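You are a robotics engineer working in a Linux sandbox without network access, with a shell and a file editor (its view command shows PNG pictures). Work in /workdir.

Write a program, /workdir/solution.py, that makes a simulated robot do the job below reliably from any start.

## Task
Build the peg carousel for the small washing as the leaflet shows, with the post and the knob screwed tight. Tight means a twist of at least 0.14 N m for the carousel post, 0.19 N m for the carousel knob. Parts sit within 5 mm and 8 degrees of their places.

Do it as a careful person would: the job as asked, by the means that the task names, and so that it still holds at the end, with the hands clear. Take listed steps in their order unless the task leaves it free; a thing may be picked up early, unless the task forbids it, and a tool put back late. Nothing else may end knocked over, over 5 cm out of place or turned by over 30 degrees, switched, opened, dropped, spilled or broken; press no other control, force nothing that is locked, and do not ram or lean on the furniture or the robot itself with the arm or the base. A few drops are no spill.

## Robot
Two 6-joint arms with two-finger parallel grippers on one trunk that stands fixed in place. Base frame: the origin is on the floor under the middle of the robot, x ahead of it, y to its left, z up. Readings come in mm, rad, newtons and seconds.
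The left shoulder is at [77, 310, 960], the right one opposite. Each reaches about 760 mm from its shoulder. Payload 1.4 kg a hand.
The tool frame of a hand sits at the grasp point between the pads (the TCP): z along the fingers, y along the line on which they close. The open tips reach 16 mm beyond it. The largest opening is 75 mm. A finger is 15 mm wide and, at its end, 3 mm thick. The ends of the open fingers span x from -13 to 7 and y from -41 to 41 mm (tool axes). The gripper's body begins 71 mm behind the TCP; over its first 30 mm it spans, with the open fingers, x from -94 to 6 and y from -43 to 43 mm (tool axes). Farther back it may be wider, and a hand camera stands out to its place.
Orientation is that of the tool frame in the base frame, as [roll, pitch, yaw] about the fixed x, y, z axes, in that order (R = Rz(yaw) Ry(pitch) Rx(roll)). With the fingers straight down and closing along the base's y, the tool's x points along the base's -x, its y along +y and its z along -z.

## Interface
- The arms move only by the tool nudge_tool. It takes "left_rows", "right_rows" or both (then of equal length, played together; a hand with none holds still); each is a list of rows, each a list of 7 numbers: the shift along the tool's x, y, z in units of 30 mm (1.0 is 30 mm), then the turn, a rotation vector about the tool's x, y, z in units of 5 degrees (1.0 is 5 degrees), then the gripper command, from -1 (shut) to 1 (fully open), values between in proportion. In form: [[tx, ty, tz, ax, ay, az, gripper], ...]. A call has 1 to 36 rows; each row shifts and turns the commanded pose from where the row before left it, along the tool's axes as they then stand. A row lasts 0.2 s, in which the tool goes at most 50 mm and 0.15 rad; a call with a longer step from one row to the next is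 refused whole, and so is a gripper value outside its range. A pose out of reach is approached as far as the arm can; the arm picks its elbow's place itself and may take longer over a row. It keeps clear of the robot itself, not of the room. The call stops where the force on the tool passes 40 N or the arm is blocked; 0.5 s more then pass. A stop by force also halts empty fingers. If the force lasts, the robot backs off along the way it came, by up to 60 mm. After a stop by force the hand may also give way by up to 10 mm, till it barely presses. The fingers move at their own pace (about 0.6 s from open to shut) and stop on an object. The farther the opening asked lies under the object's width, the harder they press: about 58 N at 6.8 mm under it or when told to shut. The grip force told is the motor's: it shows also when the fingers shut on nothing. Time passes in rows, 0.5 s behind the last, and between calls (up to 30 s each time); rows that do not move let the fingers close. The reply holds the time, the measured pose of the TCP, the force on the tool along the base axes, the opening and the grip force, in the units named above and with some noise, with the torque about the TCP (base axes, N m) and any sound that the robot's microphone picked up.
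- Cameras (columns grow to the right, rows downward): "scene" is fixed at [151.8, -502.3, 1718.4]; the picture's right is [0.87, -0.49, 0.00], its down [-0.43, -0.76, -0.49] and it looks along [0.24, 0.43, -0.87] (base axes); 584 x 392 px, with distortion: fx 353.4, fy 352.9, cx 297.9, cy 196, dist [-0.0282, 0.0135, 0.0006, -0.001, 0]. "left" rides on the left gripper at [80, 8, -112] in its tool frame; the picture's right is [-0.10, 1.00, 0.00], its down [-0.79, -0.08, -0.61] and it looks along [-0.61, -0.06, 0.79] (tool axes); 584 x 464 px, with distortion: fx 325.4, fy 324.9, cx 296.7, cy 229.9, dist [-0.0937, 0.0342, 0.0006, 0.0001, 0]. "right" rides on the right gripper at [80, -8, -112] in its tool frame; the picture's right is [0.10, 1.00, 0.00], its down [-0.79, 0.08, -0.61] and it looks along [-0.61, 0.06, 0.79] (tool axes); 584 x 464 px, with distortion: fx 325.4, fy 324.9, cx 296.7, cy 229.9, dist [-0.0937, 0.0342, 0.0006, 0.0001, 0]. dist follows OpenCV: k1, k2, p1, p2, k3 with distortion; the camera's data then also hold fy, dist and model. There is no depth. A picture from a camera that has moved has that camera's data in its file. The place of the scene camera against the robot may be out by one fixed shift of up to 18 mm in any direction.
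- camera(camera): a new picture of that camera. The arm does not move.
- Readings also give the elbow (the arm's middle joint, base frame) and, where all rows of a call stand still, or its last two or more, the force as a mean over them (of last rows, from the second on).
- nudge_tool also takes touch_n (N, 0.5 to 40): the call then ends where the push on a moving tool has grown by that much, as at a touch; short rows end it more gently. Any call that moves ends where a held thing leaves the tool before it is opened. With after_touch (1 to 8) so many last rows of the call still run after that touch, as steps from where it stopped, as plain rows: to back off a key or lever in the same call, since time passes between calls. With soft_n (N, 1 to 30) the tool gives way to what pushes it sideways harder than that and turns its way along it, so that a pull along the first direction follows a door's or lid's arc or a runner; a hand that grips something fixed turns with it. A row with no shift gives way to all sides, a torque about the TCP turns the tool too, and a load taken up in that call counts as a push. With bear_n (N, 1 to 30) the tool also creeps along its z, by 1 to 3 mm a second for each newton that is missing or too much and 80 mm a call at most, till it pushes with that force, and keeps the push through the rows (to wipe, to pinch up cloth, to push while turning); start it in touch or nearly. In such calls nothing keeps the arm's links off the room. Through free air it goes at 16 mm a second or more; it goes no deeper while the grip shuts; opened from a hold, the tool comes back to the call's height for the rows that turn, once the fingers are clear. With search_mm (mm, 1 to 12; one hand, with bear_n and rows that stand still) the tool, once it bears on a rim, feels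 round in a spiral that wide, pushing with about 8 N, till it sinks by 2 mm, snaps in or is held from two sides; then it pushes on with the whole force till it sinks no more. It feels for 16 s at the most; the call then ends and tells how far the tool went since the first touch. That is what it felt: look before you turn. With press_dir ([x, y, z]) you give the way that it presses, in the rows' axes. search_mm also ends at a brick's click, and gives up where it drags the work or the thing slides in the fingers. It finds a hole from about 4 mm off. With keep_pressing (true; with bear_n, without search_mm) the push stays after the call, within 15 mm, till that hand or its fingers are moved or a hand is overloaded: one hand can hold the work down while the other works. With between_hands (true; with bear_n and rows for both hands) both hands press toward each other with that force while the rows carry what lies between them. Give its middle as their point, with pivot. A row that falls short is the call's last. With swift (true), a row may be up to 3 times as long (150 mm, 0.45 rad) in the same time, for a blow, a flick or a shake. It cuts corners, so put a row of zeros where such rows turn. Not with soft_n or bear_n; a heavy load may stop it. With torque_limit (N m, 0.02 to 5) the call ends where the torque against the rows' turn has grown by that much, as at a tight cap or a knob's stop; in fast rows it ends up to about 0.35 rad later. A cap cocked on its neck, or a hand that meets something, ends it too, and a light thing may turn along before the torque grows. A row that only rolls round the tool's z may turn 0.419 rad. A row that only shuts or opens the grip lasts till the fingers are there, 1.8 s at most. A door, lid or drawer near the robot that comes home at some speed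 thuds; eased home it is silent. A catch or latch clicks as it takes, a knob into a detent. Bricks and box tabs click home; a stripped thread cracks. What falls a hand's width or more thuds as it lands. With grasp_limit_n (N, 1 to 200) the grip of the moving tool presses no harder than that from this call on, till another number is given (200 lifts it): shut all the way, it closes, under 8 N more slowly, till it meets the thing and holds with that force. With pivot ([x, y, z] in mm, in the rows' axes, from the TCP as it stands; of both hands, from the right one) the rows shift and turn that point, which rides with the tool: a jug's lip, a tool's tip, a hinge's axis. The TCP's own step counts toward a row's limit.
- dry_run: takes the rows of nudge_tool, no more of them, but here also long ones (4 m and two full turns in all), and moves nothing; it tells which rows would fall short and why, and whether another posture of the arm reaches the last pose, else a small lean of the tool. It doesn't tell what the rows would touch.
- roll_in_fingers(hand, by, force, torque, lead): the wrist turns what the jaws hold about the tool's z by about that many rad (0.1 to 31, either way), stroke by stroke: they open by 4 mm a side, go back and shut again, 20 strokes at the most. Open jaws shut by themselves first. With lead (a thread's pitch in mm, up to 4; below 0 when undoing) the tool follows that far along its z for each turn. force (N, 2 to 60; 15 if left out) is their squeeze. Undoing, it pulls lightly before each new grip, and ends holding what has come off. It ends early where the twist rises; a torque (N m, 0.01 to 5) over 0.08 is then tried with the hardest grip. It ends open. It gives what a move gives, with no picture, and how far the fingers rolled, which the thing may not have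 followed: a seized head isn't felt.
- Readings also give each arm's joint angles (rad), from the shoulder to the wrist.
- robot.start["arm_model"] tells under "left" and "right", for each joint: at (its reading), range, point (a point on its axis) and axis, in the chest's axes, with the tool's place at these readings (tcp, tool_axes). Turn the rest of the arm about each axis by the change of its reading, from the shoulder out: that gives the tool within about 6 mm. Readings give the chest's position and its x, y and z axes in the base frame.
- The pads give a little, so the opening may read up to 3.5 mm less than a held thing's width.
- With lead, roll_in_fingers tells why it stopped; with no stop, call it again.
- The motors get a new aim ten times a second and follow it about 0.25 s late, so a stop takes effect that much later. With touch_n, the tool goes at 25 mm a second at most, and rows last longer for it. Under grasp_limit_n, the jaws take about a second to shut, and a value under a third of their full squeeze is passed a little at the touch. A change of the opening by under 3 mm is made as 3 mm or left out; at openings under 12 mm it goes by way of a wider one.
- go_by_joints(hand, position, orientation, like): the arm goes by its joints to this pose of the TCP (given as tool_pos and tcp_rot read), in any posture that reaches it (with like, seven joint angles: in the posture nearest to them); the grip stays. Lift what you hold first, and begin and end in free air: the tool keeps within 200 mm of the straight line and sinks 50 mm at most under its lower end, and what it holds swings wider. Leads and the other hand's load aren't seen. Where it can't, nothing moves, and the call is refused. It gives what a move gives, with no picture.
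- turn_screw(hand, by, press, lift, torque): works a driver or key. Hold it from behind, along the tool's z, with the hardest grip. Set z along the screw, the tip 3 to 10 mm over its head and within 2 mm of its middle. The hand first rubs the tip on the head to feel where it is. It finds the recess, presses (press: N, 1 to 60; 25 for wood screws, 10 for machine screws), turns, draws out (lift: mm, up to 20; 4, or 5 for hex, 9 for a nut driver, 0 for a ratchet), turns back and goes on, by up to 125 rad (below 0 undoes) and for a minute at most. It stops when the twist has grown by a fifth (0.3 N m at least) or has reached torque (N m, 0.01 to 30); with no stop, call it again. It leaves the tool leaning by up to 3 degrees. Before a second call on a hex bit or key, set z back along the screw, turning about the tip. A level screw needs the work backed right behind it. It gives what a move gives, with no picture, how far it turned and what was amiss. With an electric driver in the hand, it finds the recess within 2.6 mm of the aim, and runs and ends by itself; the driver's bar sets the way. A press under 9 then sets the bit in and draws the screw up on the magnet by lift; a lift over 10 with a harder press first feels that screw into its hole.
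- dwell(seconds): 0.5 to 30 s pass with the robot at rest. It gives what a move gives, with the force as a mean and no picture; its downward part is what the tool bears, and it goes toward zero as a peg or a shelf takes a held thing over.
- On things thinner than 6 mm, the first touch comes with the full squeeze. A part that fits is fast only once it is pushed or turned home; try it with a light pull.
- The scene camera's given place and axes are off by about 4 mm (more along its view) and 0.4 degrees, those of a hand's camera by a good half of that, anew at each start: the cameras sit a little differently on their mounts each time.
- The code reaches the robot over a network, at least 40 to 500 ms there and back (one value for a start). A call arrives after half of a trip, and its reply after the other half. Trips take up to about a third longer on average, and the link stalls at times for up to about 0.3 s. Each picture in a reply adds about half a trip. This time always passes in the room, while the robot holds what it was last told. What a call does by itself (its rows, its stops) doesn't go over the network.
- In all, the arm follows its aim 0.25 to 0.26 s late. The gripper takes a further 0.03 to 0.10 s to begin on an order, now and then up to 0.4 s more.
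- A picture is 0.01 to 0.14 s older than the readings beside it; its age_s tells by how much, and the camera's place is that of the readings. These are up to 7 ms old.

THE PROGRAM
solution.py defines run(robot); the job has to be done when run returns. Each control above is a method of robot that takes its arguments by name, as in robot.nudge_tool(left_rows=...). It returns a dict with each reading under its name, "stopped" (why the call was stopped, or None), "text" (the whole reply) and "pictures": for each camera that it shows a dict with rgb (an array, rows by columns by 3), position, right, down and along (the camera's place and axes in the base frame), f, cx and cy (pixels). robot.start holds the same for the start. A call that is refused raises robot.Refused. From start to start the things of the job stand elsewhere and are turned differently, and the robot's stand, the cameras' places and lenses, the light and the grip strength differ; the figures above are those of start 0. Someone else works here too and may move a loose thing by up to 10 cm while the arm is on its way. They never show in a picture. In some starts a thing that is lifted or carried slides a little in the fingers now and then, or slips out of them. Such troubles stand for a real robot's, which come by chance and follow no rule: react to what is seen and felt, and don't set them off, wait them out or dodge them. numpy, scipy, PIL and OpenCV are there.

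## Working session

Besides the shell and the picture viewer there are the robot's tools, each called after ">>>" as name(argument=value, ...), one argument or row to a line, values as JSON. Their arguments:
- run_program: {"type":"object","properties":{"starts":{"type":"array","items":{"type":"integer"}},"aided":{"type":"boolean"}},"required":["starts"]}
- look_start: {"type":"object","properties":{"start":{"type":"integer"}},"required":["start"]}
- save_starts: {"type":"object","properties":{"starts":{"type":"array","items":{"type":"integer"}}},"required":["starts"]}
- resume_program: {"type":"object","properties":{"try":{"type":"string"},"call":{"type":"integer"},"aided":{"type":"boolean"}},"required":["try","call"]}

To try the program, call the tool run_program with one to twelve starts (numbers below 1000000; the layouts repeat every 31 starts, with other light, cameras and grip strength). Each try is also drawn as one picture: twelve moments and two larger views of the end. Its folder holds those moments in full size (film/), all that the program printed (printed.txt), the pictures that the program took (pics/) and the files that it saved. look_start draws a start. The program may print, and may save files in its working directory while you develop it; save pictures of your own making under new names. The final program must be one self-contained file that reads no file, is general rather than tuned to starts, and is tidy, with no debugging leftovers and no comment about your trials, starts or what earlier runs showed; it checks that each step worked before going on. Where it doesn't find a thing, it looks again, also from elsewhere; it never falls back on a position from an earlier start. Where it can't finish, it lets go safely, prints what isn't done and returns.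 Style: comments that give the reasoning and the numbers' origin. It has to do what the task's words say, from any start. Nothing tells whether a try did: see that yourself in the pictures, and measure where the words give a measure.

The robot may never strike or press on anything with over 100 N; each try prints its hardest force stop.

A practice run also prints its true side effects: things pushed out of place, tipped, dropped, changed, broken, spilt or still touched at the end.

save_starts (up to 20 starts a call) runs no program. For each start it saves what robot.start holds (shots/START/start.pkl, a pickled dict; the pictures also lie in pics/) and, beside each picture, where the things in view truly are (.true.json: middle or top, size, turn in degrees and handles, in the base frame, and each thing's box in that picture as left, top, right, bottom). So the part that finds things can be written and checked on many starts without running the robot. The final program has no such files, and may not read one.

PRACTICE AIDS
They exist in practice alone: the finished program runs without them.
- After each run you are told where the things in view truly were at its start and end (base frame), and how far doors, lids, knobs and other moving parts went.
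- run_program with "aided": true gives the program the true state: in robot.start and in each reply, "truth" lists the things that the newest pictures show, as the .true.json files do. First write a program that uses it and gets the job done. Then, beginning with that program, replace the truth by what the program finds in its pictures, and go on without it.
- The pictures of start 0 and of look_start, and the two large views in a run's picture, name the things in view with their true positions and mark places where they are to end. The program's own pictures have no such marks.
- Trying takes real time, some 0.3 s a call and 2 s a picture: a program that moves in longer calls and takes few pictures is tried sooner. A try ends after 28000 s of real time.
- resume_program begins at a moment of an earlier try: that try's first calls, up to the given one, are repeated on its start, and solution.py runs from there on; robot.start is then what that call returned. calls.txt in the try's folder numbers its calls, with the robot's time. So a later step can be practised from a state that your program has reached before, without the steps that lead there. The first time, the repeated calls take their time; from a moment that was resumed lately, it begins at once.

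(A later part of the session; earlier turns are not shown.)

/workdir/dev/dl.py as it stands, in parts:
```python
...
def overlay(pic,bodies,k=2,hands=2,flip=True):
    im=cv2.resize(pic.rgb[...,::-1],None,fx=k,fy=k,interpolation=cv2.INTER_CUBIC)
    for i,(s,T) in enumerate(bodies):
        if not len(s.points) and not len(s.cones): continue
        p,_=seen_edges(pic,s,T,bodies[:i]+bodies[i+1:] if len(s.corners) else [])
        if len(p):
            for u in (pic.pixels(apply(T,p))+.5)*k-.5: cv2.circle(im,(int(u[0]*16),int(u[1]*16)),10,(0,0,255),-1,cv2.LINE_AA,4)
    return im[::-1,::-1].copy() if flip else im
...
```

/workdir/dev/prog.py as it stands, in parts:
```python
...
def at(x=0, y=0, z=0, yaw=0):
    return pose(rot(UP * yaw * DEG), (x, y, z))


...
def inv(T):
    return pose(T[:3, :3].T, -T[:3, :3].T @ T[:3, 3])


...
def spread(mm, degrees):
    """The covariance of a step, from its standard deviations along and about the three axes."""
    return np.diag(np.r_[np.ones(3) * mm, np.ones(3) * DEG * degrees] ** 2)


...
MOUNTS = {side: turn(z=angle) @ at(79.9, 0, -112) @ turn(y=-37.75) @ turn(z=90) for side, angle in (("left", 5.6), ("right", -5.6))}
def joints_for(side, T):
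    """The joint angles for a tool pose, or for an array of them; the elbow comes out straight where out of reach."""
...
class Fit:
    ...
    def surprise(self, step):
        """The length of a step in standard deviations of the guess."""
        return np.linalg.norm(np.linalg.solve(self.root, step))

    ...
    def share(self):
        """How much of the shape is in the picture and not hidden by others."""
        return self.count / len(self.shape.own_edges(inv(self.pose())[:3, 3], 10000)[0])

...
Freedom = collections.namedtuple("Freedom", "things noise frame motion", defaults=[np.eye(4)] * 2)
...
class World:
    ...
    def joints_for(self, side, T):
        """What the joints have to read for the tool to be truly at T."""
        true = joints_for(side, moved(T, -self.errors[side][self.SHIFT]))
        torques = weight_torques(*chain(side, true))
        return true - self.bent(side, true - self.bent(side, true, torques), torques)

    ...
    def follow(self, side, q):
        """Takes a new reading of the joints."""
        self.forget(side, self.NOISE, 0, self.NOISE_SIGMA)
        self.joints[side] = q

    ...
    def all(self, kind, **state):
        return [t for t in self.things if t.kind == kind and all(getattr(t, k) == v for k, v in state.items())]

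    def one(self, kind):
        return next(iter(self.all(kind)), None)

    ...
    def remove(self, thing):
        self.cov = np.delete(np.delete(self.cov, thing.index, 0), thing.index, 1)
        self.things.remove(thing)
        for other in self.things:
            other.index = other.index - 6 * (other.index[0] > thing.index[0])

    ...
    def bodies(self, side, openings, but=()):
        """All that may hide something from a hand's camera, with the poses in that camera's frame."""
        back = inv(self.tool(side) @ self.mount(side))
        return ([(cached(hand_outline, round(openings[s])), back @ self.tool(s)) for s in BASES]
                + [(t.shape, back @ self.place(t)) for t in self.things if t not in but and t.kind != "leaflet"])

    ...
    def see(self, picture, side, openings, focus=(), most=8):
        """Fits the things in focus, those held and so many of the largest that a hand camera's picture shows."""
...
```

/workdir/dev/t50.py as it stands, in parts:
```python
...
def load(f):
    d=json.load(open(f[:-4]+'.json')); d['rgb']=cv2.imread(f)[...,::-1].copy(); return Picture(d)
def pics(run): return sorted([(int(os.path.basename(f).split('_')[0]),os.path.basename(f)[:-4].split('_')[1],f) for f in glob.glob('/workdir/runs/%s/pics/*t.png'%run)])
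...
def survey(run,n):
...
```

View /workdir/v/b.png

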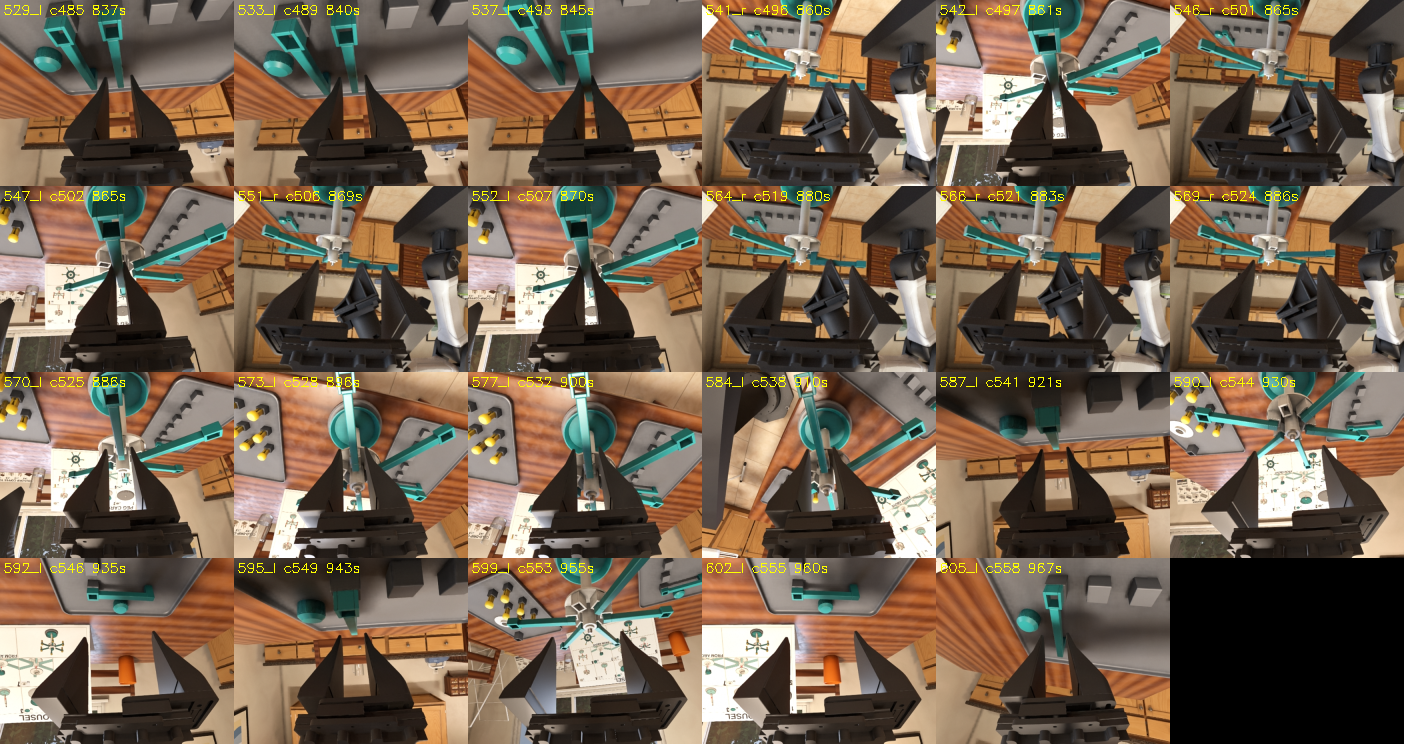

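View /workdir/v/a.png

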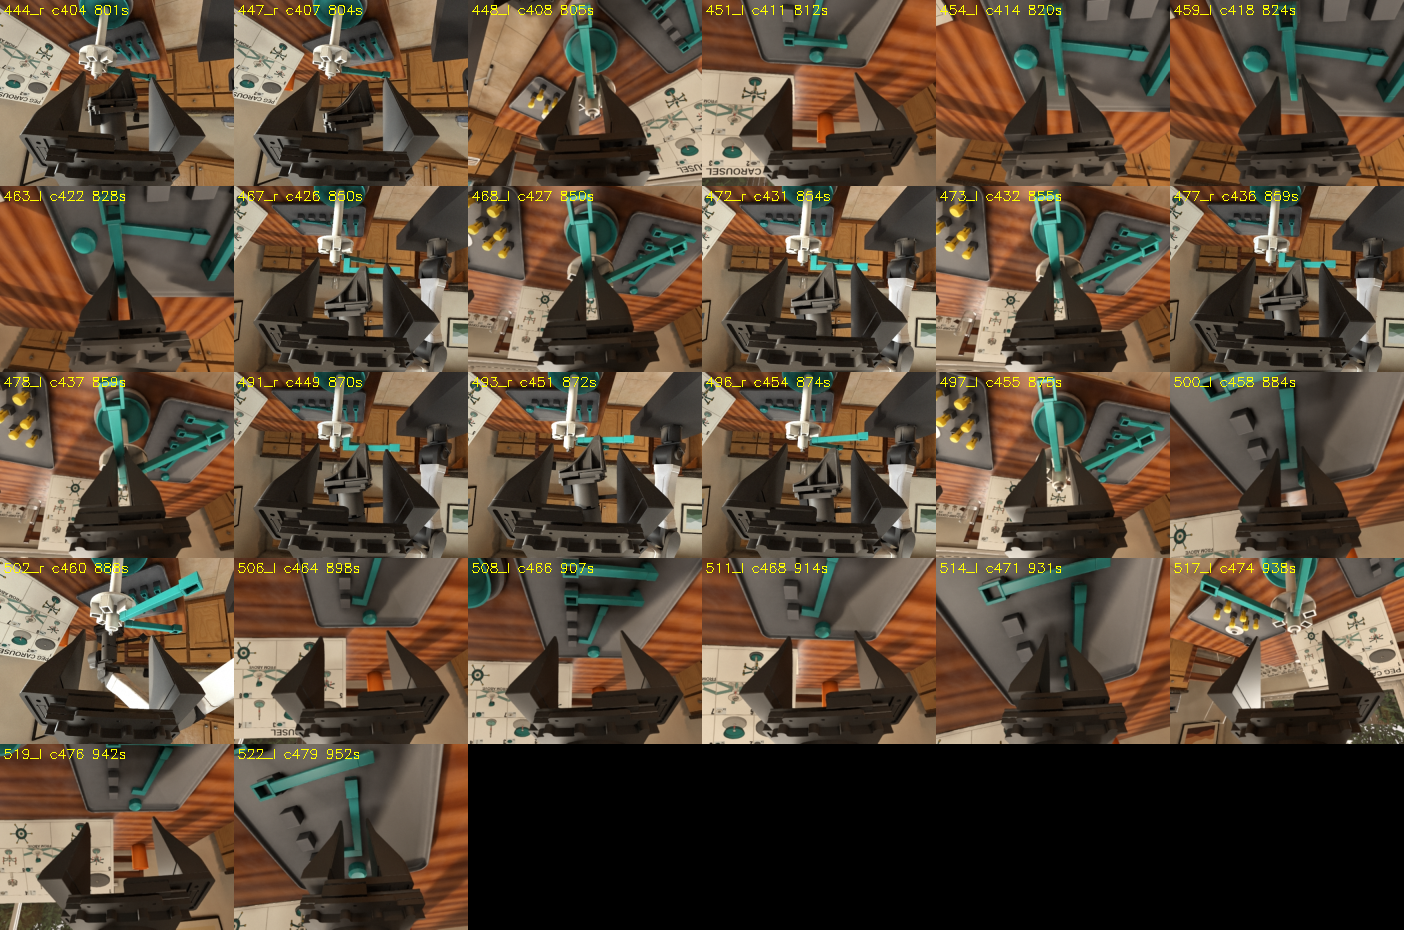

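```bash
cd /workdir/dev; export OMP_NUM_THREADS=1; cat > t53.py <<'E'
"""t53.py RUN lastsurveypic keep pics...: fits the far arms in a sequence of pictures"""
from t50 import *
run=sys.argv[1]; W=survey(run,int(sys.argv[2])); keep=eval(sys.argv[3])
for a in W.all('arm'):
    if not keep(a): W.remove(a)
for t in list(W.things):
    if t.kind in('foot','dish','post','hub'): W.remove(t)
th=W.one('arm'); ims=[]
for spec in sys.argv[4:]:
    k,op=map(int,spec.split(':')); f=[x for x in pics(run) if x[0]==k][0]; s=f[1]; p=load(f[2]); W.follow(s,joints_for(s,p.given@inv(MOUNTS[s]))); op={'left':op,'right':75}
    W.freedoms=lambda t:[Freedom([t],n,at(*t.T[:3,3])) for n in (spread([7,7,0],[0,0,7]),spread(4,2))]
    fit=W.fit(p,s,th,W.bodies(s,op,[th])); W.see(p,s,op,[th])
    print(k,'q %.2f col %.2f n %d share %.2f reach %d surprise %.1f'%(fit.quality,fit.colour,fit.count,fit.share(),fit.reach,fit.surprise(fit.step)),th.sight,th.doubted)
    p.rgb=(255*(p.rgb/255.)**.7).astype('uint8'); b=W.bodies(s,op); ims.append(overlay(p,b,k=1.0+.5,flip=False)[:400,150:750])
ims+=[ims[0]*0]*(len(ims)%2); cv2.imwrite('/workdir/v/a.png',np.vstack([np.hstack(ims[i:i+2]) for i in range(0,len(ims),2)]))
E
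python3 t53.py 041_start430 80 "lambda a:a.T[0,3]>550" 529:26 587:26 592:75 595:26 602:75 605:26 | tail -6 & python3 -c "
import sys; sys.argv=['']
from t50 import *; survey('041_start339',90)" | tail -1; wait
```

```text
529 q 0.85 col 1.00 n 233 share 0.98 reach 17 surprise 2.0 True False
587 q 0.83 col 0.28 n 110 share 0.56 reach 16 surprise 1.6 False False
592 q 0.86 col 1.00 n 235 share 1.00 reach 11 surprise 0.8 True False
595 q 0.82 col 0.26 n 114 share 0.58 reach 17 surprise 0.8 False False
602 q 0.87 col 1.00 n 235 share 1.00 reach 10 surprise 1.4 True False
605 q 0.83 col 1.00 n 225 share 0.97 reach 12 surprise 0.8 True False
31 left 19
```

View /workdir/v/a.png

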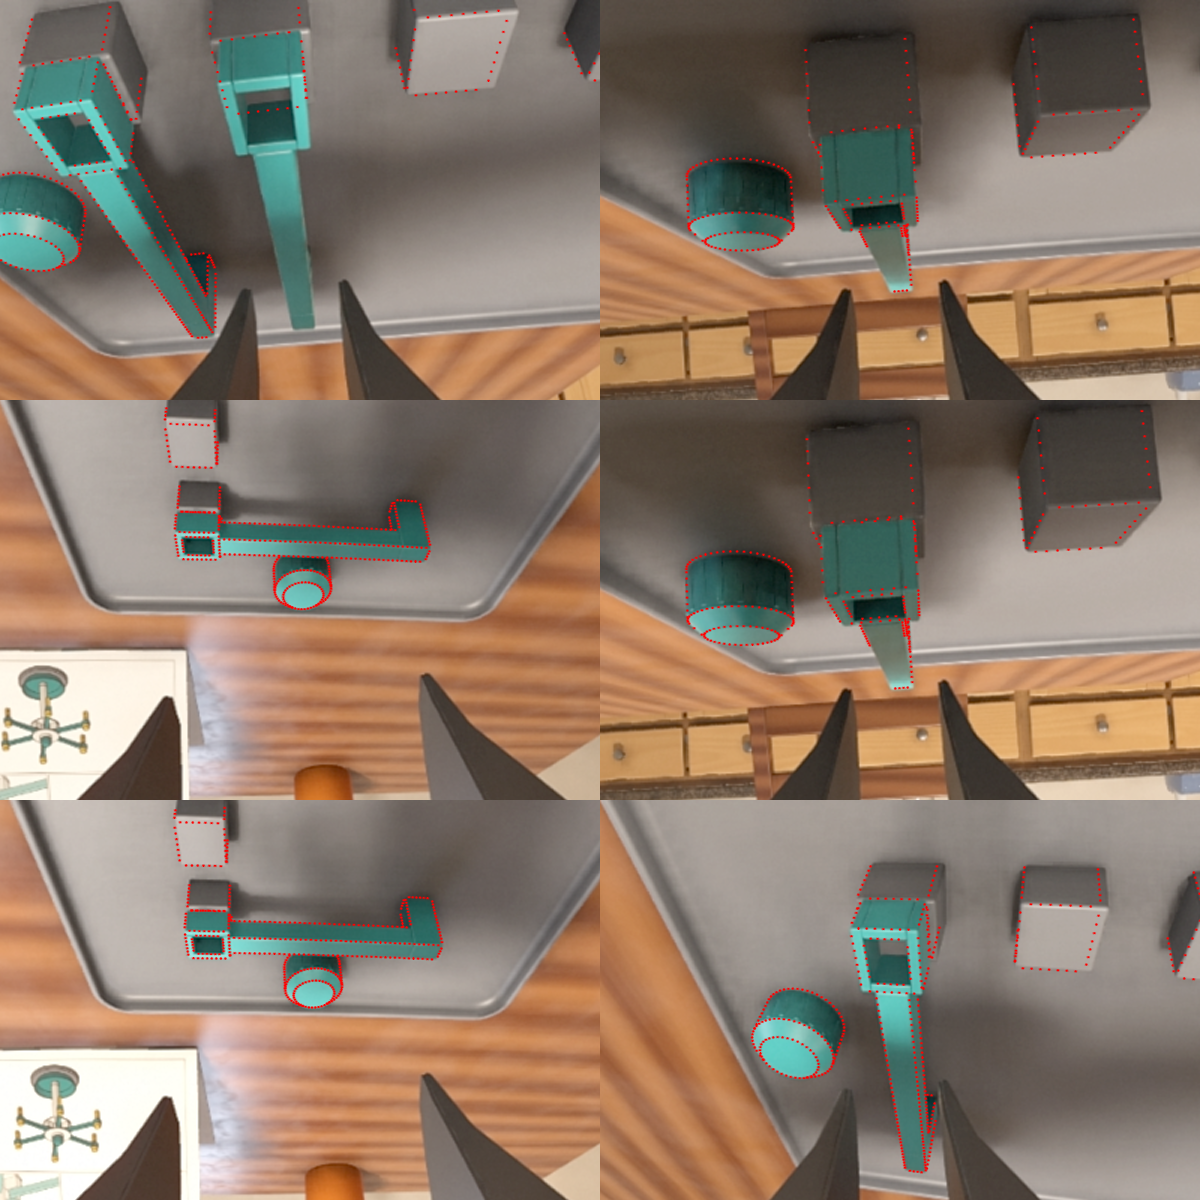

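```bash
cd /workdir/dev; ls src; wc -l src/*.py; grep -n "def good" -A25 src/c_picture.py; grep -n "def fetch" -A75 src/h_job.py
```

```text
a_geometry.py
b_shapes.py
c_picture.py
d_world.py
e_finder.py
f_hands.py
g_moves.py
h_job.py
   204 src/a_geometry.py
   255 src/b_shapes.py
   250 src/c_picture.py
   431 src/d_world.py
   207 src/e_finder.py
   321 src/f_hands.py
   517 src/g_moves.py
   562 src/h_job.py
  2747 total
187:    def good(self, least=0):
188-        """More is asked of a wide search or an unlikely result. Shade takes most of a colour, and all of a pale one."""
189-        wide = np.clip((self.reach - 8) / 12, 0, 1)
190-        least = max(least, 0.52 + 0.13 * wide, min(0.06 * self.surprise(self.step) + 0.34, 0.8))
191-        return self.quality > least and (self.colour > 0.12 + 0.45 * wide or self.shape.colour == "pale")
192-
193-    def share(self):
194-        """How much of the shape is in the picture and not hidden by others."""
195-        return self.count / len(self.shape.own_edges(inv(self.pose())[:3, 3], 10000)[0])
196-
197-    def rates(self, T, points):
198-        """How the pixels of points move with a step of the shape: n by 2 by 6."""
199-        J = self.picture.pixel_rates(apply(T, points)) @ T[:3, :3]
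200-        return np.concatenate([J, np.cross(points[:, None], J)], 2)
201-
202-    def starts(self):
203-        """Steps to refine from: a search over shifts in the picture and over the largest other motions."""
204-        every = slice(None, None, 1 + len(self.points) // 150)
205-        points, tangents = self.points[every], self.tangents[every]
206-        G = self.rates(self.guess, points) @ self.root
207-        shift = G.mean(0)
208-        rest = (G - shift).reshape(-1, 6)
209-        sizes, modes = np.linalg.eigh(rest.T @ rest / len(points))
210-        sizes = np.sqrt(np.maximum(sizes, 0))
211-        shift_cov = shift @ shift.T + 0.25 * np.eye(2)
212-        self.reach = reach = int(min(3.5 * np.sqrt(np.linalg.eigvalsh(shift_cov)[1]) + 1, 70))
252:    def fetch(self, kind):
253-        """Takes a part that can then be brought to a free place, spinning the hub or re-laying the part if need be."""
254-        for _ in range(8):
255-            self.search()
256-            targets = self.targets(kind)
257-            for things in self.choices(kind):
258-                plan = self.plan(things, targets) or self.plan_relay(things, targets)
259-                if plan:
260-                    break
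261-            else:
262-                arms, loose = self.world.all("arm", fitted=True), self.world.all(kind, fitted=False)
263-                if any(apart(arm.T, thing.T) < 130 for arm in arms for thing in loose):
264-                    self.spin(-20)  # an arm may hang in the hand's way
265-                raise Trouble(f"no {kind} is to be found where a hand can take it")
266-            hand, thing, grasp, target = plan
267-            if target.spin:
268-                self.spin(target.spin)
269-                continue
270-            self.take(hand, thing, grasp)
271-            if target.parent:
272-                return hand
273-            self.set_down(hand, target.seat, target.lean)
274-        raise Trouble(f"the {kind} can't be brought within reach")
275-
276-    def stops(self, thing, rest, lean=np.eye(4)):
277-        """The free places at which a part can be laid down to rest so."""
278-        yaws = range(0, 360, 30) if thing.kind in ("arm", "peg", "post") else (0,)
279-        return [Target(self.world, None, T, lean=lean) for T in self.free_places(thing, [at(yaw=yaw) @ rest for yaw in yaws], 45)]
280-
281-    def onward_costs(self, hand, thing, ghosts, targets):
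282-        """For each ghost of a thing (all lie alike): the least cost of bringing it to one of targets that has room for the hand."""
283-        costs = putting_costs(hand, ghosts[0], [target.T for target in targets]) + [[target.cost] for target in targets]
284-        room, least = functools.cache(lambda spin: Room(hand, [thing], (), spin)), []
285-        for grasp, column in zip(cached(grasps, thing.kind, ghosts[0].lies()), costs.T):
286-            tried = (column[k] + 12 * cramp(hand, room(targets[k].spin), raised(targets[k].T, 3) @ grasp.T, grasp.width + 16,
287-                                            HEIGHTS[thing.kind][1]) for k in np.argsort(column)[:6] if column[k] < np.inf)
288-            least.append(next((cost for cost in tried if cost < np.inf), np.inf))
289-        return np.array([(taking_costs(hand, ghost) + least).min() for ghost in ghosts])
290-
291-    def plan_via(self, thing, stops, targets):
292-        """A plan that lays a part down at one of stops, from where a hand can then bring it to one of targets."""
293-        hands, ghosts = self.hands.values(), [Thing(thing.kind, stop.seat, None) for stop in stops]
294-        first = np.min([self.costs(hand, [thing], [stop.T for stop in stops])[0].min(1) for hand in hands], 0)
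295-        costs = first + np.min([self.onward_costs(hand, thing, ghosts, targets) for hand in hands], 0)
296-        for k in np.argsort(costs)[:60]:
297-            if costs[k] < np.inf and (plan := self.plan([thing], [stops[k]])) and self.plan([ghosts[k]], targets, [thing]):
298-                note("relay", ghosts[k].T[:3, 3])
299-                return plan
300-        return None
301-
302-    def plan_relay(self, things, targets):
303-        """A plan that lays a part down where it is better placed for one of targets; None if there is none."""
304-        for thing in [t for t in things if t.lies() or t.kind not in ("peg", "post")]:  # those would topple
305-            rest = at(z=-self.world.floor(thing.T[:3, 3])) @ at(*-thing.T[:2, 3]) @ thing.T
306-            stops = self.stops(thing, EYE_DOWN if thing.kind == "arm" and not thing.lies() else rest)
307-            tipped = [stop for way in TIPPINGS for stop in self.stops(thing, *way)] if thing.lies() == 2 else []
308-            if (tipped or stops) and (plan := self.plan_via(thing, tipped or stops, targets)):
309-                return plan
310-            if thing.lies() and stops:  # it takes more than one relay, so the first is to where it is easiest to take
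311-                for stop in stops + tipped:
312-                    ghost = Thing(thing.kind, stop.seat, None)
313-                    stop.cost = min(taking_costs(hand, ghost).min() for hand in self.hands.values()) + 200 * (ghost.lies() == 2)
314-                if plan := self.plan([thing], tipped + [stop for stop in stops if apart(stop.T, thing.T) > 80]):
315-                    return plan
316-        return None
317-
318-    def best_target(self, hand):
319-        """The easiest free place for the part as it now sits in the fingers."""
320-        thing, drop = hand.held, HEIGHTS[hand.held.kind][1]
321-        local, options, targets = cached(hand_balls, round(hand.width + 16)), [], self.targets(thing.kind)
322-        if thing.kind == "arm":  # its tenon has 3 degrees of play, which may bring a socket within reach
323-            targets += [Target(self.world, t.parent, t.seat, 0, t.cost + 30 * abs(lean), turn(x=lean))
324-                        for t in targets if not t.spin for lean in (-2.4, -1.2, 1.2, 2.4)]
325-        for target in targets:
326-            T = target.T @ inv(thing.T)
327-            poses = [raised(T, 3), raised(T, 3) @ BACK, raised(T, drop)]
```

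```bash
cd /workdir/dev; sed -n 1,251p src/h_job.py
```

```text
# ----------------------------------------------------------------------------------- the job

ORDER = ("dish", "post", "hub", "arm", "disc", "knob", "peg")
# For each screwed part: the twist (N m) that the task asks for, and the length of its thread as the pictures show it sink.
SCREWED = {"post": (0.14, 6.0), "knob": (0.19, 7.2)}
PITCH = 1.25
# For each part: what it sits on, and how high on that.
STACK = {"dish": ("foot", 20), "post": ("foot", 24), "hub": ("post", 150), "disc": ("hub", 38), "knob": ("post", 202)}
# An arm on its back topples once it is tipped by 37 degrees. A hand can tip it by 60, so it lets go 30 short of the side.
TIPPINGS = [(rest, at(0, -6.8 * s, 34) @ turn(x=30 * s) @ at(0, 6.8 * s, -34)) for s, rest in zip((-1, 1), ON_SIDE)]


class Builder(Mover):
    """The steps of the leaflet."""
    # Spots that cover the table as far as the hands reach, with the middle of each hand's half first.
    SPOTS = {"left": [(370, 490), (500, 490), (280, 490), (400, 620), (400, 360), (460, 220), (560, 350), (540, 630), (300, 200)],
             "right": [(370, -110), (480, 20), (280, -110), (520, -130), (380, -240), (480, 180), (300, 20), (520, -260)]}

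    def __init__(self, robot):
        super().__init__(robot)
        self.done = set()  # the foot once it is placed, the screwed parts once they are tight, and the inspection
        self.turned = dict.fromkeys(SCREWED, 0)

    # Finding

    def missing(self):
        counts = {**KIT, **dict.fromkeys(TRAYS, 1)}
        return [kind for kind, count in counts.items() if len(self.world.all(kind, doubted=False)) < count]

    def scan(self, hand, spot, distance, least_share, heading):
        """Looks at a spot and searches the picture for all that is missing; tells where it isn't sure."""
        try:
            if abs(hand.other.tool()[1, 3] - spot[1]) < 330:
                self.make_way(hand)
            self.watch(hand, np.array([*spot[:2], TRAY_Z + 15]), distance, 0, heading)
        except NoWay:
            return []
        picture = self.rig.shoot(hand)
        self.world.see(picture, hand.side, self.rig.openings(), most=30)
        finder = Finder(self.world, picture, hand.side, self.rig.openings(), least_share)
        finder.find_all()
        note("missing", self.missing(), np.array(finder.hints).round())
        return finder.hints

    def explore(self, hand, kinds, spots, least_share=0.8):
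        """Views these spots, and from nearer whatever they hint at, till none of kinds is missing."""
        followed = []
        for spot in spots:
            distance = 280
            while spot is not None and set(kinds) & set(self.missing()):
                ahead = least_share > 0.7 and distance == 280  # the first views show the parts' long sides
                hints = self.scan(hand, spot, distance, least_share, 0 if ahead else None)
                hints = [p for p in hints if np.linalg.norm(p - BASES[hand.side]) < 650
                         and all(np.linalg.norm(p - q) > 60 for q in followed)]
                spot, distance = next(iter(hints), None), 210
                followed += hints[:1]

    def survey(self):
        """The hands keep over the post's height till it is found, as all other parts are low."""
        world, left, right = self.world, self.hands["left"], self.hands["right"]
        self.explore(right, ("dish", "hub", "disc", "peg", "post", "foot"), self.SPOTS["right"])
        for post in world.all("post", unseen=True):
            self.scan(right, post.T[:3, 3], 280, 0.8, None)
        if world.all("post", doubted=False):
            world.charted = TABLE_Z + 80
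            self.fence()
        if world.one("foot"):  # seen by both hands, it ties their errors together
            self.scan(left, world.one("foot").T[:3, 3], 260, 0.8, 0)
        self.explore(left, ("arm", "knob", "foot"), self.SPOTS["left"])
        for hand in (left, right):
            self.explore(hand, self.missing(), self.SPOTS[hand.side], 0.5)
        if not all(world.one(kind) for kind in ("foot", "post", "peg tray")):
            raise Trouble("not found: " + ", ".join(self.missing()))
        self.fence()
        world.charted = TABLE_Z

    def fence(self):
        """The leaflet stands behind the foot, beyond the trays; a wall along their far edges keeps the hands off it."""
        world = self.world
        far = max(apply(t.T, t.shape.corners)[:, 0].max() for t in world.things if t.kind in (*TRAYS, "foot"))
        T = at(far + 5, world.one("foot").T[1, 3] if world.one("foot") else 200, TABLE_Z)
        world.reset(world.one("leaflet") or world.add("leaflet", T, np.zeros((6, 6))), T, np.zeros((6, 6)))

    def search(self):
        """Finds again what was moved or dropped: round where it was last, then all over the table."""
        world = self.world
        for thing in [t for t in world.things if t.doubted]:
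            spot = thing.T[:3, 3]
            nearer = sorted(self.hands.values(), key=lambda h: np.linalg.norm(spot - BASES[h.side]))
            for hand, turned in ((nearer[0], 0), (nearer[0], 50), (nearer[0], -50), (nearer[1], 0)):
                if thing in world.things and thing.doubted:
                    hints = self.scan(hand, spot, 270, 0.7, bearing(spot - BASES[hand.side]) + turned)
                    self.explore(hand, [thing.kind], hints[:1], 0.6)
            for hand in nearer:
                self.explore(hand, [thing.kind], self.SPOTS[hand.side], 0.5)
        for thing in [t for t in world.things if t.doubted]:
            thing.doubted, thing.unseen = False, True  # the work goes on if a part went in and is nowhere else
            if not thing.fitted:
                world.remove(thing)
        for peg in world.all("peg", turn_known=False):
            if not peg.lies():
                self.read_turn(peg)

    def read_turn(self, peg):
        """Tells how a peg that stands free is turned, from near by and from up to four sides."""
        first, merits = peg.T, np.zeros(len(PEG_TURNS))
        for hand in itertools.islice(self.view_free(apply(peg.T, (0, 0, 25)), 170, 45), 4):
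            picture, = self.rig.look([hand], peg)
            merits += self.world.turn_merits(picture, hand.side, self.rig.openings(), peg, yaw_of(inv(first) @ peg.T))
            best = PEG_TURNS[merits.argmax()]
            note("turn", merits)
            self.world.twist(peg, best - yaw_of(inv(first) @ peg.T))
            if merits.max() > merits[np.abs(wrap(PEG_TURNS - best, 180)) > 20].max() + 0.15:
                return

    def view_free(self, point, distance, pitch):
        """Yields a free hand each time it has got to a new view of a point."""
        hands = sorted((h for h in self.hands.values() if not h.held), key=lambda h: np.linalg.norm(point - h.tool()[:3, 3]))
        for turned, hand in itertools.product((0, 55, -55), hands):
            try:
                self.watch(hand, point, distance, pitch, bearing(point - BASES[hand.side]) + turned)
            except NoWay:
                continue
            yield hand

    def locate(self):
        """Makes sure of where the carousel stands and how it is turned."""
        for hand in self.view_free(self.world.one("dish").T[:3, 3] + 110 * UP, 290, 20):
            if self.world.relocate(self.rig.shoot(hand), hand.side, self.rig.openings()):
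                return
        raise Trouble("the carousel can't be made out")

    def confirm(self, thing):
        """Makes sure that a part has stayed in its seat; if no view shows it there, it is searched for."""
        views = self.view_free(apply(thing.T, thing.shape.middle), 210, 35)
        while not thing.sight and (hand := next(views, None)):
            self.rig.look([hand], thing, *self.world.carousel()[:2])
        if not thing.sight:
            thing.doubted = True
            self.search()
            if thing not in self.world.things:
                raise Trouble(f"the {thing.kind} has come off")

    def inspect(self):
        """Makes sure that all pegs still hang in their eyes; the knob holds the other parts."""
        self.locate()
        for peg in [t for t in self.world.all("peg") if not t.sight]:
            self.confirm(peg)
        self.done.add("inspection")

    # The foot

    def place_foot(self):
        """The arms are short, so the foot is slid to where both hands reach all that has to go on it."""
        self.search()
        world, foot = self.world, self.world.one("foot")
        if foot is None:
            raise Trouble("the foot can't be found")
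        room = [(t.shape, inv(t.T)) for t in world.things if t is not foot]

        def effort(T):
            total = 0
            for kind, z in (("dish", 20), ("post", 30), ("hub", 174), ("disc", 212), ("knob", 232), ("arm", 178), ("peg", 162)):
                out = {"arm": 31 - TENON_X, "peg": 31 - TENON_X + EYE_X}.get(kind, 0)
                seats = [T @ at(z=z, yaw=yaw) @ at(out) for yaw in range(0, 360, 20)]
                costs = [[c.min() for c in self.costs(hand, world.all(kind), seats)] for hand in self.hands.values()]
                costs = np.minimum(np.min(costs, 0), [150 if t.lies() else 1000 for t in world.all(kind)])
                total += costs.max(initial=0) + costs.sum() / 6
            # The carousel is 150 mm in radius, and beside it the hand needs 85 mm to get down to the last parts.
            nearest = min((apart(T, t.T) for t in world.all("peg") + world.all("arm")), default=235)
            return total + max(235 - nearest, 0) + 0.03 * apart(T, foot.T)

        def way_clear(T):
            rim = foot.shape.skin[foot.shape.skin[:, 2] < 20][::3]
            points = np.concatenate([apply(P, rim) for P in between(foot.T, T)])
            return all(shape.distance(apply(back, points)).min() > 4 for shape, back in room)

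        places = [T for T in self.free_places(foot, [at(yaw=yaw_of(foot.T))], 20) if T[2, 3] == TABLE_Z and way_clear(T)]
        efforts = [effort(T) for T in places + [foot.T]]
        goal = (places + [foot.T])[np.argmin(efforts)]
        note("foot", foot.T[:2, 3], goal[:2, 3], min(efforts), efforts[-1], len(places))
        if apart(goal, foot.T) > 15:
            self.drag_foot(goal)
        self.done.add("foot")

    def drag_foot(self, goal):
        """Slides the foot by its stud. It takes about 12 N, at which the soft arm trails by some 50 mm."""
        world, foot = self.world, self.world.one("foot")
        plan = self.plan([foot], [Target(world, None, goal)])
        if plan is None:
            raise Trouble("no hand can slide the foot")
        hand, _, grasp, _ = plan
        self.grip(hand, foot, grasp)
        aim = world.place(foot)
        for _ in range(6):
            rest = (goal[:3, 3] - world.place(foot)[:3, 3]) * [1, 1, 0]
            if np.linalg.norm(rest) < 8 or not hand.holds():
                break
            aim = moved(aim, rest)
            hand.slide(raised(aim, 10) @ grasp.T, 10)

        def here():
            return at(*world.place(foot)[:2, 3], TABLE_Z, yaw_of(world.place(foot)))

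        for _ in range(2):  # takes the pull off, so that the hand doesn't spring on when it opens
            hand.slide(here() @ grasp.T, 10)
        world.reset(foot, here(), spread([3, 3, 0.05], [0.03, 0.03, 0.01]))
        self.let_go(hand)
        self.rig.look([hand], foot)
        foot.doubted = not foot.sight
        if foot.doubted or apart(foot.T, goal) > 20:
            raise Trouble("the foot didn't get to its place")

    # Mounting

    def targets(self, kind):
        """The free places for a kind of part, with the hub spun by each angle that it may be."""
        world, spins, toll = self.world, (0,), 30
        if kind == "arm":
            places = [(world.one("hub"), T @ at(-TENON_X, 0, 4)) for T in SOCKETS]
            spins = range(-170, 181, 10) if world.all("arm", fitted=True) else spins
        elif kind == "peg":  # should the knob clamp the hub, a spin the other way would undo the screws
            places = [(arm, at(EYE_X, 0, -16, yaw)) for arm in world.all("arm") for yaw in (0, 180)]
            spins, toll = range(-180, 1, 10), 60
        else:
            height = STACK[kind][1] + (SCREWED[kind][1] if kind in SCREWED else 0)
            places = [(world.one(STACK[kind][0]), at(z=height, yaw=yaw)) for yaw in range(0, 360, 15)]
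        targets = []
        for parent, T in places:
            gap = min((apart(parent.T @ T, t.T) for t in world.all(kind, fitted=True)), default=50)
            if gap > 20:  # arms side by side leave room at the other sockets for a hand that comes level
                targets += [Target(world, parent, T, a, (toll + abs(a) / 5) * (a != 0) + 10 * (kind == "arm" and gap > 110))
                            for a in spins]
        return targets

    def choices(self, kind):
        """The loose parts to choose from, in groups. A lying arm goes in as early as it can, while there is room."""
        loose = self.world.all(kind, fitted=False)

        def covers(upper, lower):
            points = np.concatenate([apply(raised(lower.T, z), lower.shape.skin) for z in (6, 14, 22, 30)])
            return upper is not lower and upper.shape.distance(apply(inv(upper.T), points)).min() < 3

        lying = [t for t in loose if t.lies()]
        free = [t for t in lying if not any(covers(upper, t) for upper in loose)]
        above = [t for t in loose if t not in lying and any(covers(t, lower) for lower in lying)]
        standing = [t for t in loose if t not in lying]
        return [group for group in ([free] if self.world.all("arm", fitted=True) else []) + [above, standing, free, lying] if group]
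```

```bash
cd /workdir/dev; sed -n 327,562p src/h_job.py
```

```text
            poses = [raised(T, 3), raised(T, 3) @ BACK, raised(T, drop)]
            if thing.kind in SCREWED:  # a place from which the thread can be started is better
                target.cost += min(strain(hand, [target.T @ at(yaw=-45) @ inv(thing.T)]), 50)
            options.append((strain(hand, poses, 0.012) + target.cost + 50 * (target.spin != 0) + self.whim(), poses, target))
        least, best, plan_spin = np.inf, None, functools.cache(self.plan_spin)
        for cost, poses, target in sorted(options, key=lambda o: o[0]):
            if cost < least and all(Room(hand, (), (), target.spin).clearance(hand.joints(T), local) > 0 for T in poses):
                cost += self.drawback(hand, target, thing.kind, inv(thing.T))
                if cost < least and (not target.spin or plan_spin(target.spin)):
                    least, best = cost, target
        if best is None:
            raise NoWay(f"the {thing.kind} sits so in the fingers that it can't be brought in")
        note("target", least, best.spin, tilt_of(best.lean), best.drawbacks[hand])
        return best

    def mount(self, kind):
        world = self.world
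        hand = next((h for h in self.hands.values() if h.held), None) or self.fetch(kind)
        thing, target = hand.held, self.best_target(hand)
        for _ in range(3):
            if target.spin:
                self.spin(target.spin)
                target = self.best_target(hand)
        if target.spin:
            raise NoWay(f"no place for the {kind} comes within reach")
        parent, seat, insertion = target.parent, target.seat, Insertion(self, hand, target, *HEIGHTS[kind][1:])
        self.misses.append((hand, target.T))  # the list is cleared once the step is done
        insertion.run()
        if kind in SCREWED:
            with contextlib.suppress(NoWay):
                self.park(hand.other)  # the turn needs the room
                insertion.eyes = [hand]
            self.turned[kind] = self.start_thread(hand, parent.T @ raised(seat, -2))
        world.fasten(thing, parent, seat)
        self.let_go(hand)
        self.rig.look(insertion.eyes, thing, *insertion.guides)
        note("after", thing.sight, to_step(inv(parent.T @ seat) @ thing.T) / [1, 1, 1, DEG, DEG, DEG])
        self.confirm(thing)

    # Screwing

    def start_thread(self, hand, T):
        """Turns the held part on as far as the wrist goes, so that it can't topple when it is let go."""
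        room, local = Room(hand), cached(hand_balls, round(hand.width + 16))
        poses = (T @ at(yaw=-angle) @ inv(hand.held.T) for angle in range(0, 121, 4))
        poses = list(itertools.takewhile(lambda P: strain(hand, (P, P @ BACK)) < np.inf and all(
            room.clearance(hand.joints(Q), local) > 0 for Q in (P, P @ BACK)), poses))
        note("start thread", 4 * len(poses))
        if len(poses) < 4:
            return 0
        hand.glide(poses + poses[-1:])
        return 4 * (len(poses) - 1)

    def plan_strokes(self, thing):
        """The hand, pitch and headings (falling, as a screw is tightened) of the longest clear stroke."""
        best = (0,)
        centre, local = at(*thing.T[:3, 3]), cached(hand_balls, ROUND_GRIPS[thing.kind][0] + 14)
        for hand, pitch in itertools.product(self.hands.values(), range(0, 51, 5)):
            room = Room(hand, [thing], ())
            headings = bearing(centre[:3, 3] - BASES[hand.side]) + np.arange(90, -91, -6)

            def free(heading):
                T = centre @ round_grip(thing.kind, heading, pitch)
                return strain(hand, (T, raised(T, 12), raised(T, -10)), 0.065) < np.inf and room.clearance(hand.joints(T), local) > 0.5

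            for usable, run in itertools.groupby(headings, free):
                run = list(run)
                if usable and len(run) - pitch / 10 > best[0]:
                    best = (len(run) - pitch / 10, hand, pitch, run)
        if best[0] < 2:
            raise Trouble(f"no hand can turn the {thing.kind}")
        return best[1:]

    def screw(self, kind):
        """Runs a part down in long strokes, and once the twist rises, turns it on in small steps till it is tight.

        The robot's own stop on torque is too coarse for twists as small as its joints' friction. So the twist is read
        at rest after each piece of a stroke, less what it read while the thread ran free.
        """
        world, thing = self.world, self.world.one(kind)
        (twist_asked, length), width = SCREWED[kind], ROUND_GRIPS[kind][0]
        guides = world.all("dish") + world.all("disc", fitted=True)
        hand, pitch, headings = self.plan_strokes(thing)
        note("strokes", hand.side, pitch, headings[0], headings[-1])
        middle, twists = headings[len(headings) // 2], []

        def grasp(heading, press=0):
            return at(*thing.T[:3, 3] - press * UP) @ round_grip(kind, heading, pitch)

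        def stroke(start, end, pace, press=0):
            if hand.glide([grasp(h, press) for h in np.linspace(start, end, 2 + int(abs(end - start) / pace))[1:]]):
                raise Trouble("the hand met something")

        def look():
            """The knob drags the arms round, so they are left out."""
            self.rig.look([hand], *guides, thing, most=0 if kind == "knob" else 8)
            if not any(guide.sight for guide in guides):
                raise Trouble("the carousel isn't where it was")

        def rest():
            """The mm of thread that should be left."""
            return max(length - PITCH * self.turned[kind] / 360, 0)

        def tighten():
            """One stroke with shut fingers; tells where it ended and whether the part is tight."""
            heading, snug = headings[0], False
            while heading > headings[-1] and len(twists) < 30:
                angle = min(5 if snug else 20 if rest() < 1.6 else 90, heading - headings[-1])
                # The foot turns along at about 0.1 N m, or twice that with all parts on it; each mm of pressing (2 N) adds 0.03.
                press = min((5 if kind == "post" else 1) + 0.7 * len(twists), 10) if snug else 2.5 if kind == "post" else 0.5
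                stroke(heading, heading - angle, 2 if snug else 7.5, press)
                heading, self.turned[kind] = heading - angle, self.turned[kind] + angle
                twist = hand.reading("ft_torque")[2] - np.median(hand.idle_twists)
                note("piece", self.turned[kind], twist, hand.reading("ft_torque"), hand.reading("contact_force"))
                if rest() > 1.6:
                    hand.idle_twists.append(hand.reading("ft_torque")[2])
                elif snug or twist > 0.09:  # a free run scatters by 0.04 N m
                    twists.append(twist)
                    # Where the pads slip before the full margin is reached, the mean of several readings has to do.
                    if twist > twist_asked + (0.06 if snug else 0.14) or len(twists) > 12 and np.mean(twists[-6:]) > twist_asked + 0.015:
                        return heading, True
                    snug = twist > 0.09
            return heading, False

        self.make_way(hand)
        hand.travel(raised(grasp(middle), 12), 75)
        look()
        self.confirm(thing)
        hand.asked = width + 16
        hand.arrive(grasp(middle))
        heading, most = middle, max(self.turned[kind], 360 * length / PITCH) + 720
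        while self.turned[kind] < most and len(twists) < 30:
            stroke(heading, headings[0], 7.5)
            hand.set_opening(0)
            if abs(hand.reading("opening") - width + 1) > 3.2:
                raise Trouble(f"the fingers missed the {kind}")
            heading, tight = tighten()
            hand.set_opening(75 if tight else width + 16)
            thing.seat = at(z=STACK[kind][1] + (0 if tight else rest()))
            world.shaken(3 if twists else 1, 5)
            if tight:
                print(f"The {kind} is tight at {twists[-1]:.2f} N m.")
                self.done.add(kind)
                hand.slide(hand.tool() @ BACK)
                for arm in world.all("arm", fitted=True):  # the clamp has levelled them
                    arm.T = arm.parent.T @ arm.seat
                return self.locate()
            look()
            note("height", thing.T[:3, 3])
        raise Trouble(f"the {kind} doesn't get tight")

    # The whole

    def recover(self, give_back):
        """After a trouble: notes what was dropped, frees the hands and, if so told, puts back what they hold."""
        world = self.world
        for hand in self.hands.values():
            if self.failures > 1:  # a false fit may have misled the filter, so it gets some doubt back
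                world.forget(hand.side, slice(0, 21), 0.99, world.PRIOR[:21])
            thing = hand.held
            if thing:
                self.rig.look([hand])
                if not hand.holds() or thing.sight is False and thing.kind == "dish":
                    T = world.place(thing)
                    world.reset(thing, at(*T[:2, 3], world.floor(T[:3, 3]), yaw_of(T)), spread([5, 5, 0.5], [1, 1, 5]))
                    thing.doubted, thing = True, None
            if thing is None and hand.asked < 10:
                hand.set_opening(hand.reading("opening") + 16)
            if Room(hand, (), ()).clearance(world.joints[hand.side], hand.outline()) < 4:
                T = raised(hand.tool(), HEIGHTS[thing.kind][1]) if thing else hand.tool() @ BACK
                if hand.reaches(T):
                    hand.slide(T, 6)
        if world.all("dish", fitted=True):
            with contextlib.suppress(Trouble):
                self.locate()
        for hand in self.hands.values():
            if hand.held and give_back:
                self.give_back(hand)

    def next_step(self):
        """The name and the doing of the first step of the leaflet that isn't done."""
        if "foot" not in self.done:
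            return "placing the foot", self.place_foot
        for kind in ORDER:
            if len(self.world.all(kind, fitted=True)) < KIT[kind]:
                return f"fitting the {kind}", lambda: self.mount(kind)
            if kind in SCREWED and kind not in self.done:
                return f"tightening the {kind}", lambda: self.screw(kind)
        return None if "inspection" in self.done else ("the last look", self.inspect)

    def build(self):
        self.survey()
        for _ in range(70):  # there are 21 steps
            if not self.next_step():
                return
            name, step = self.next_step()
            note("=====", name)
            try:
                step()
                self.failures, self.misses = 0, []
            except Trouble as trouble:
                print(f"{name}: {trouble}")
                note("TROUBLE", trouble)
                self.failures += 1
                if self.failures == 8:
                    return
                with contextlib.suppress(Trouble):
                    self.recover(give_back=self.failures % (2 if isinstance(trouble, NoWay) else 4) == 0)

    def finish(self):
        """Puts down what is still held, takes the hands away and tells what is left to do."""
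        for hand in self.hands.values():
            with contextlib.suppress(Trouble):
                if hand.held:
                    self.recover(give_back=True)
        for hand in [*self.hands.values()] * 2:  # one may have to wait for the other
            with contextlib.suppress(Trouble):
                self.park(hand)
        unseen = ", ".join(t.kind for t in self.world.things if t.unseen)
        if self.next_step():
            print(f"Not done: {self.next_step()[0]} and all after it.")
        else:
            print(f"Fitted, but not to be seen in its place: {unseen}." if unseen else "The carousel is built.")


def run(robot):
    builder = Builder(robot)
    try:
        builder.build()
    except (Trouble, robot.Refused) as trouble:
        print(f"Stopped: {trouble}")
    builder.finish()


def note(*words):
    pass
```

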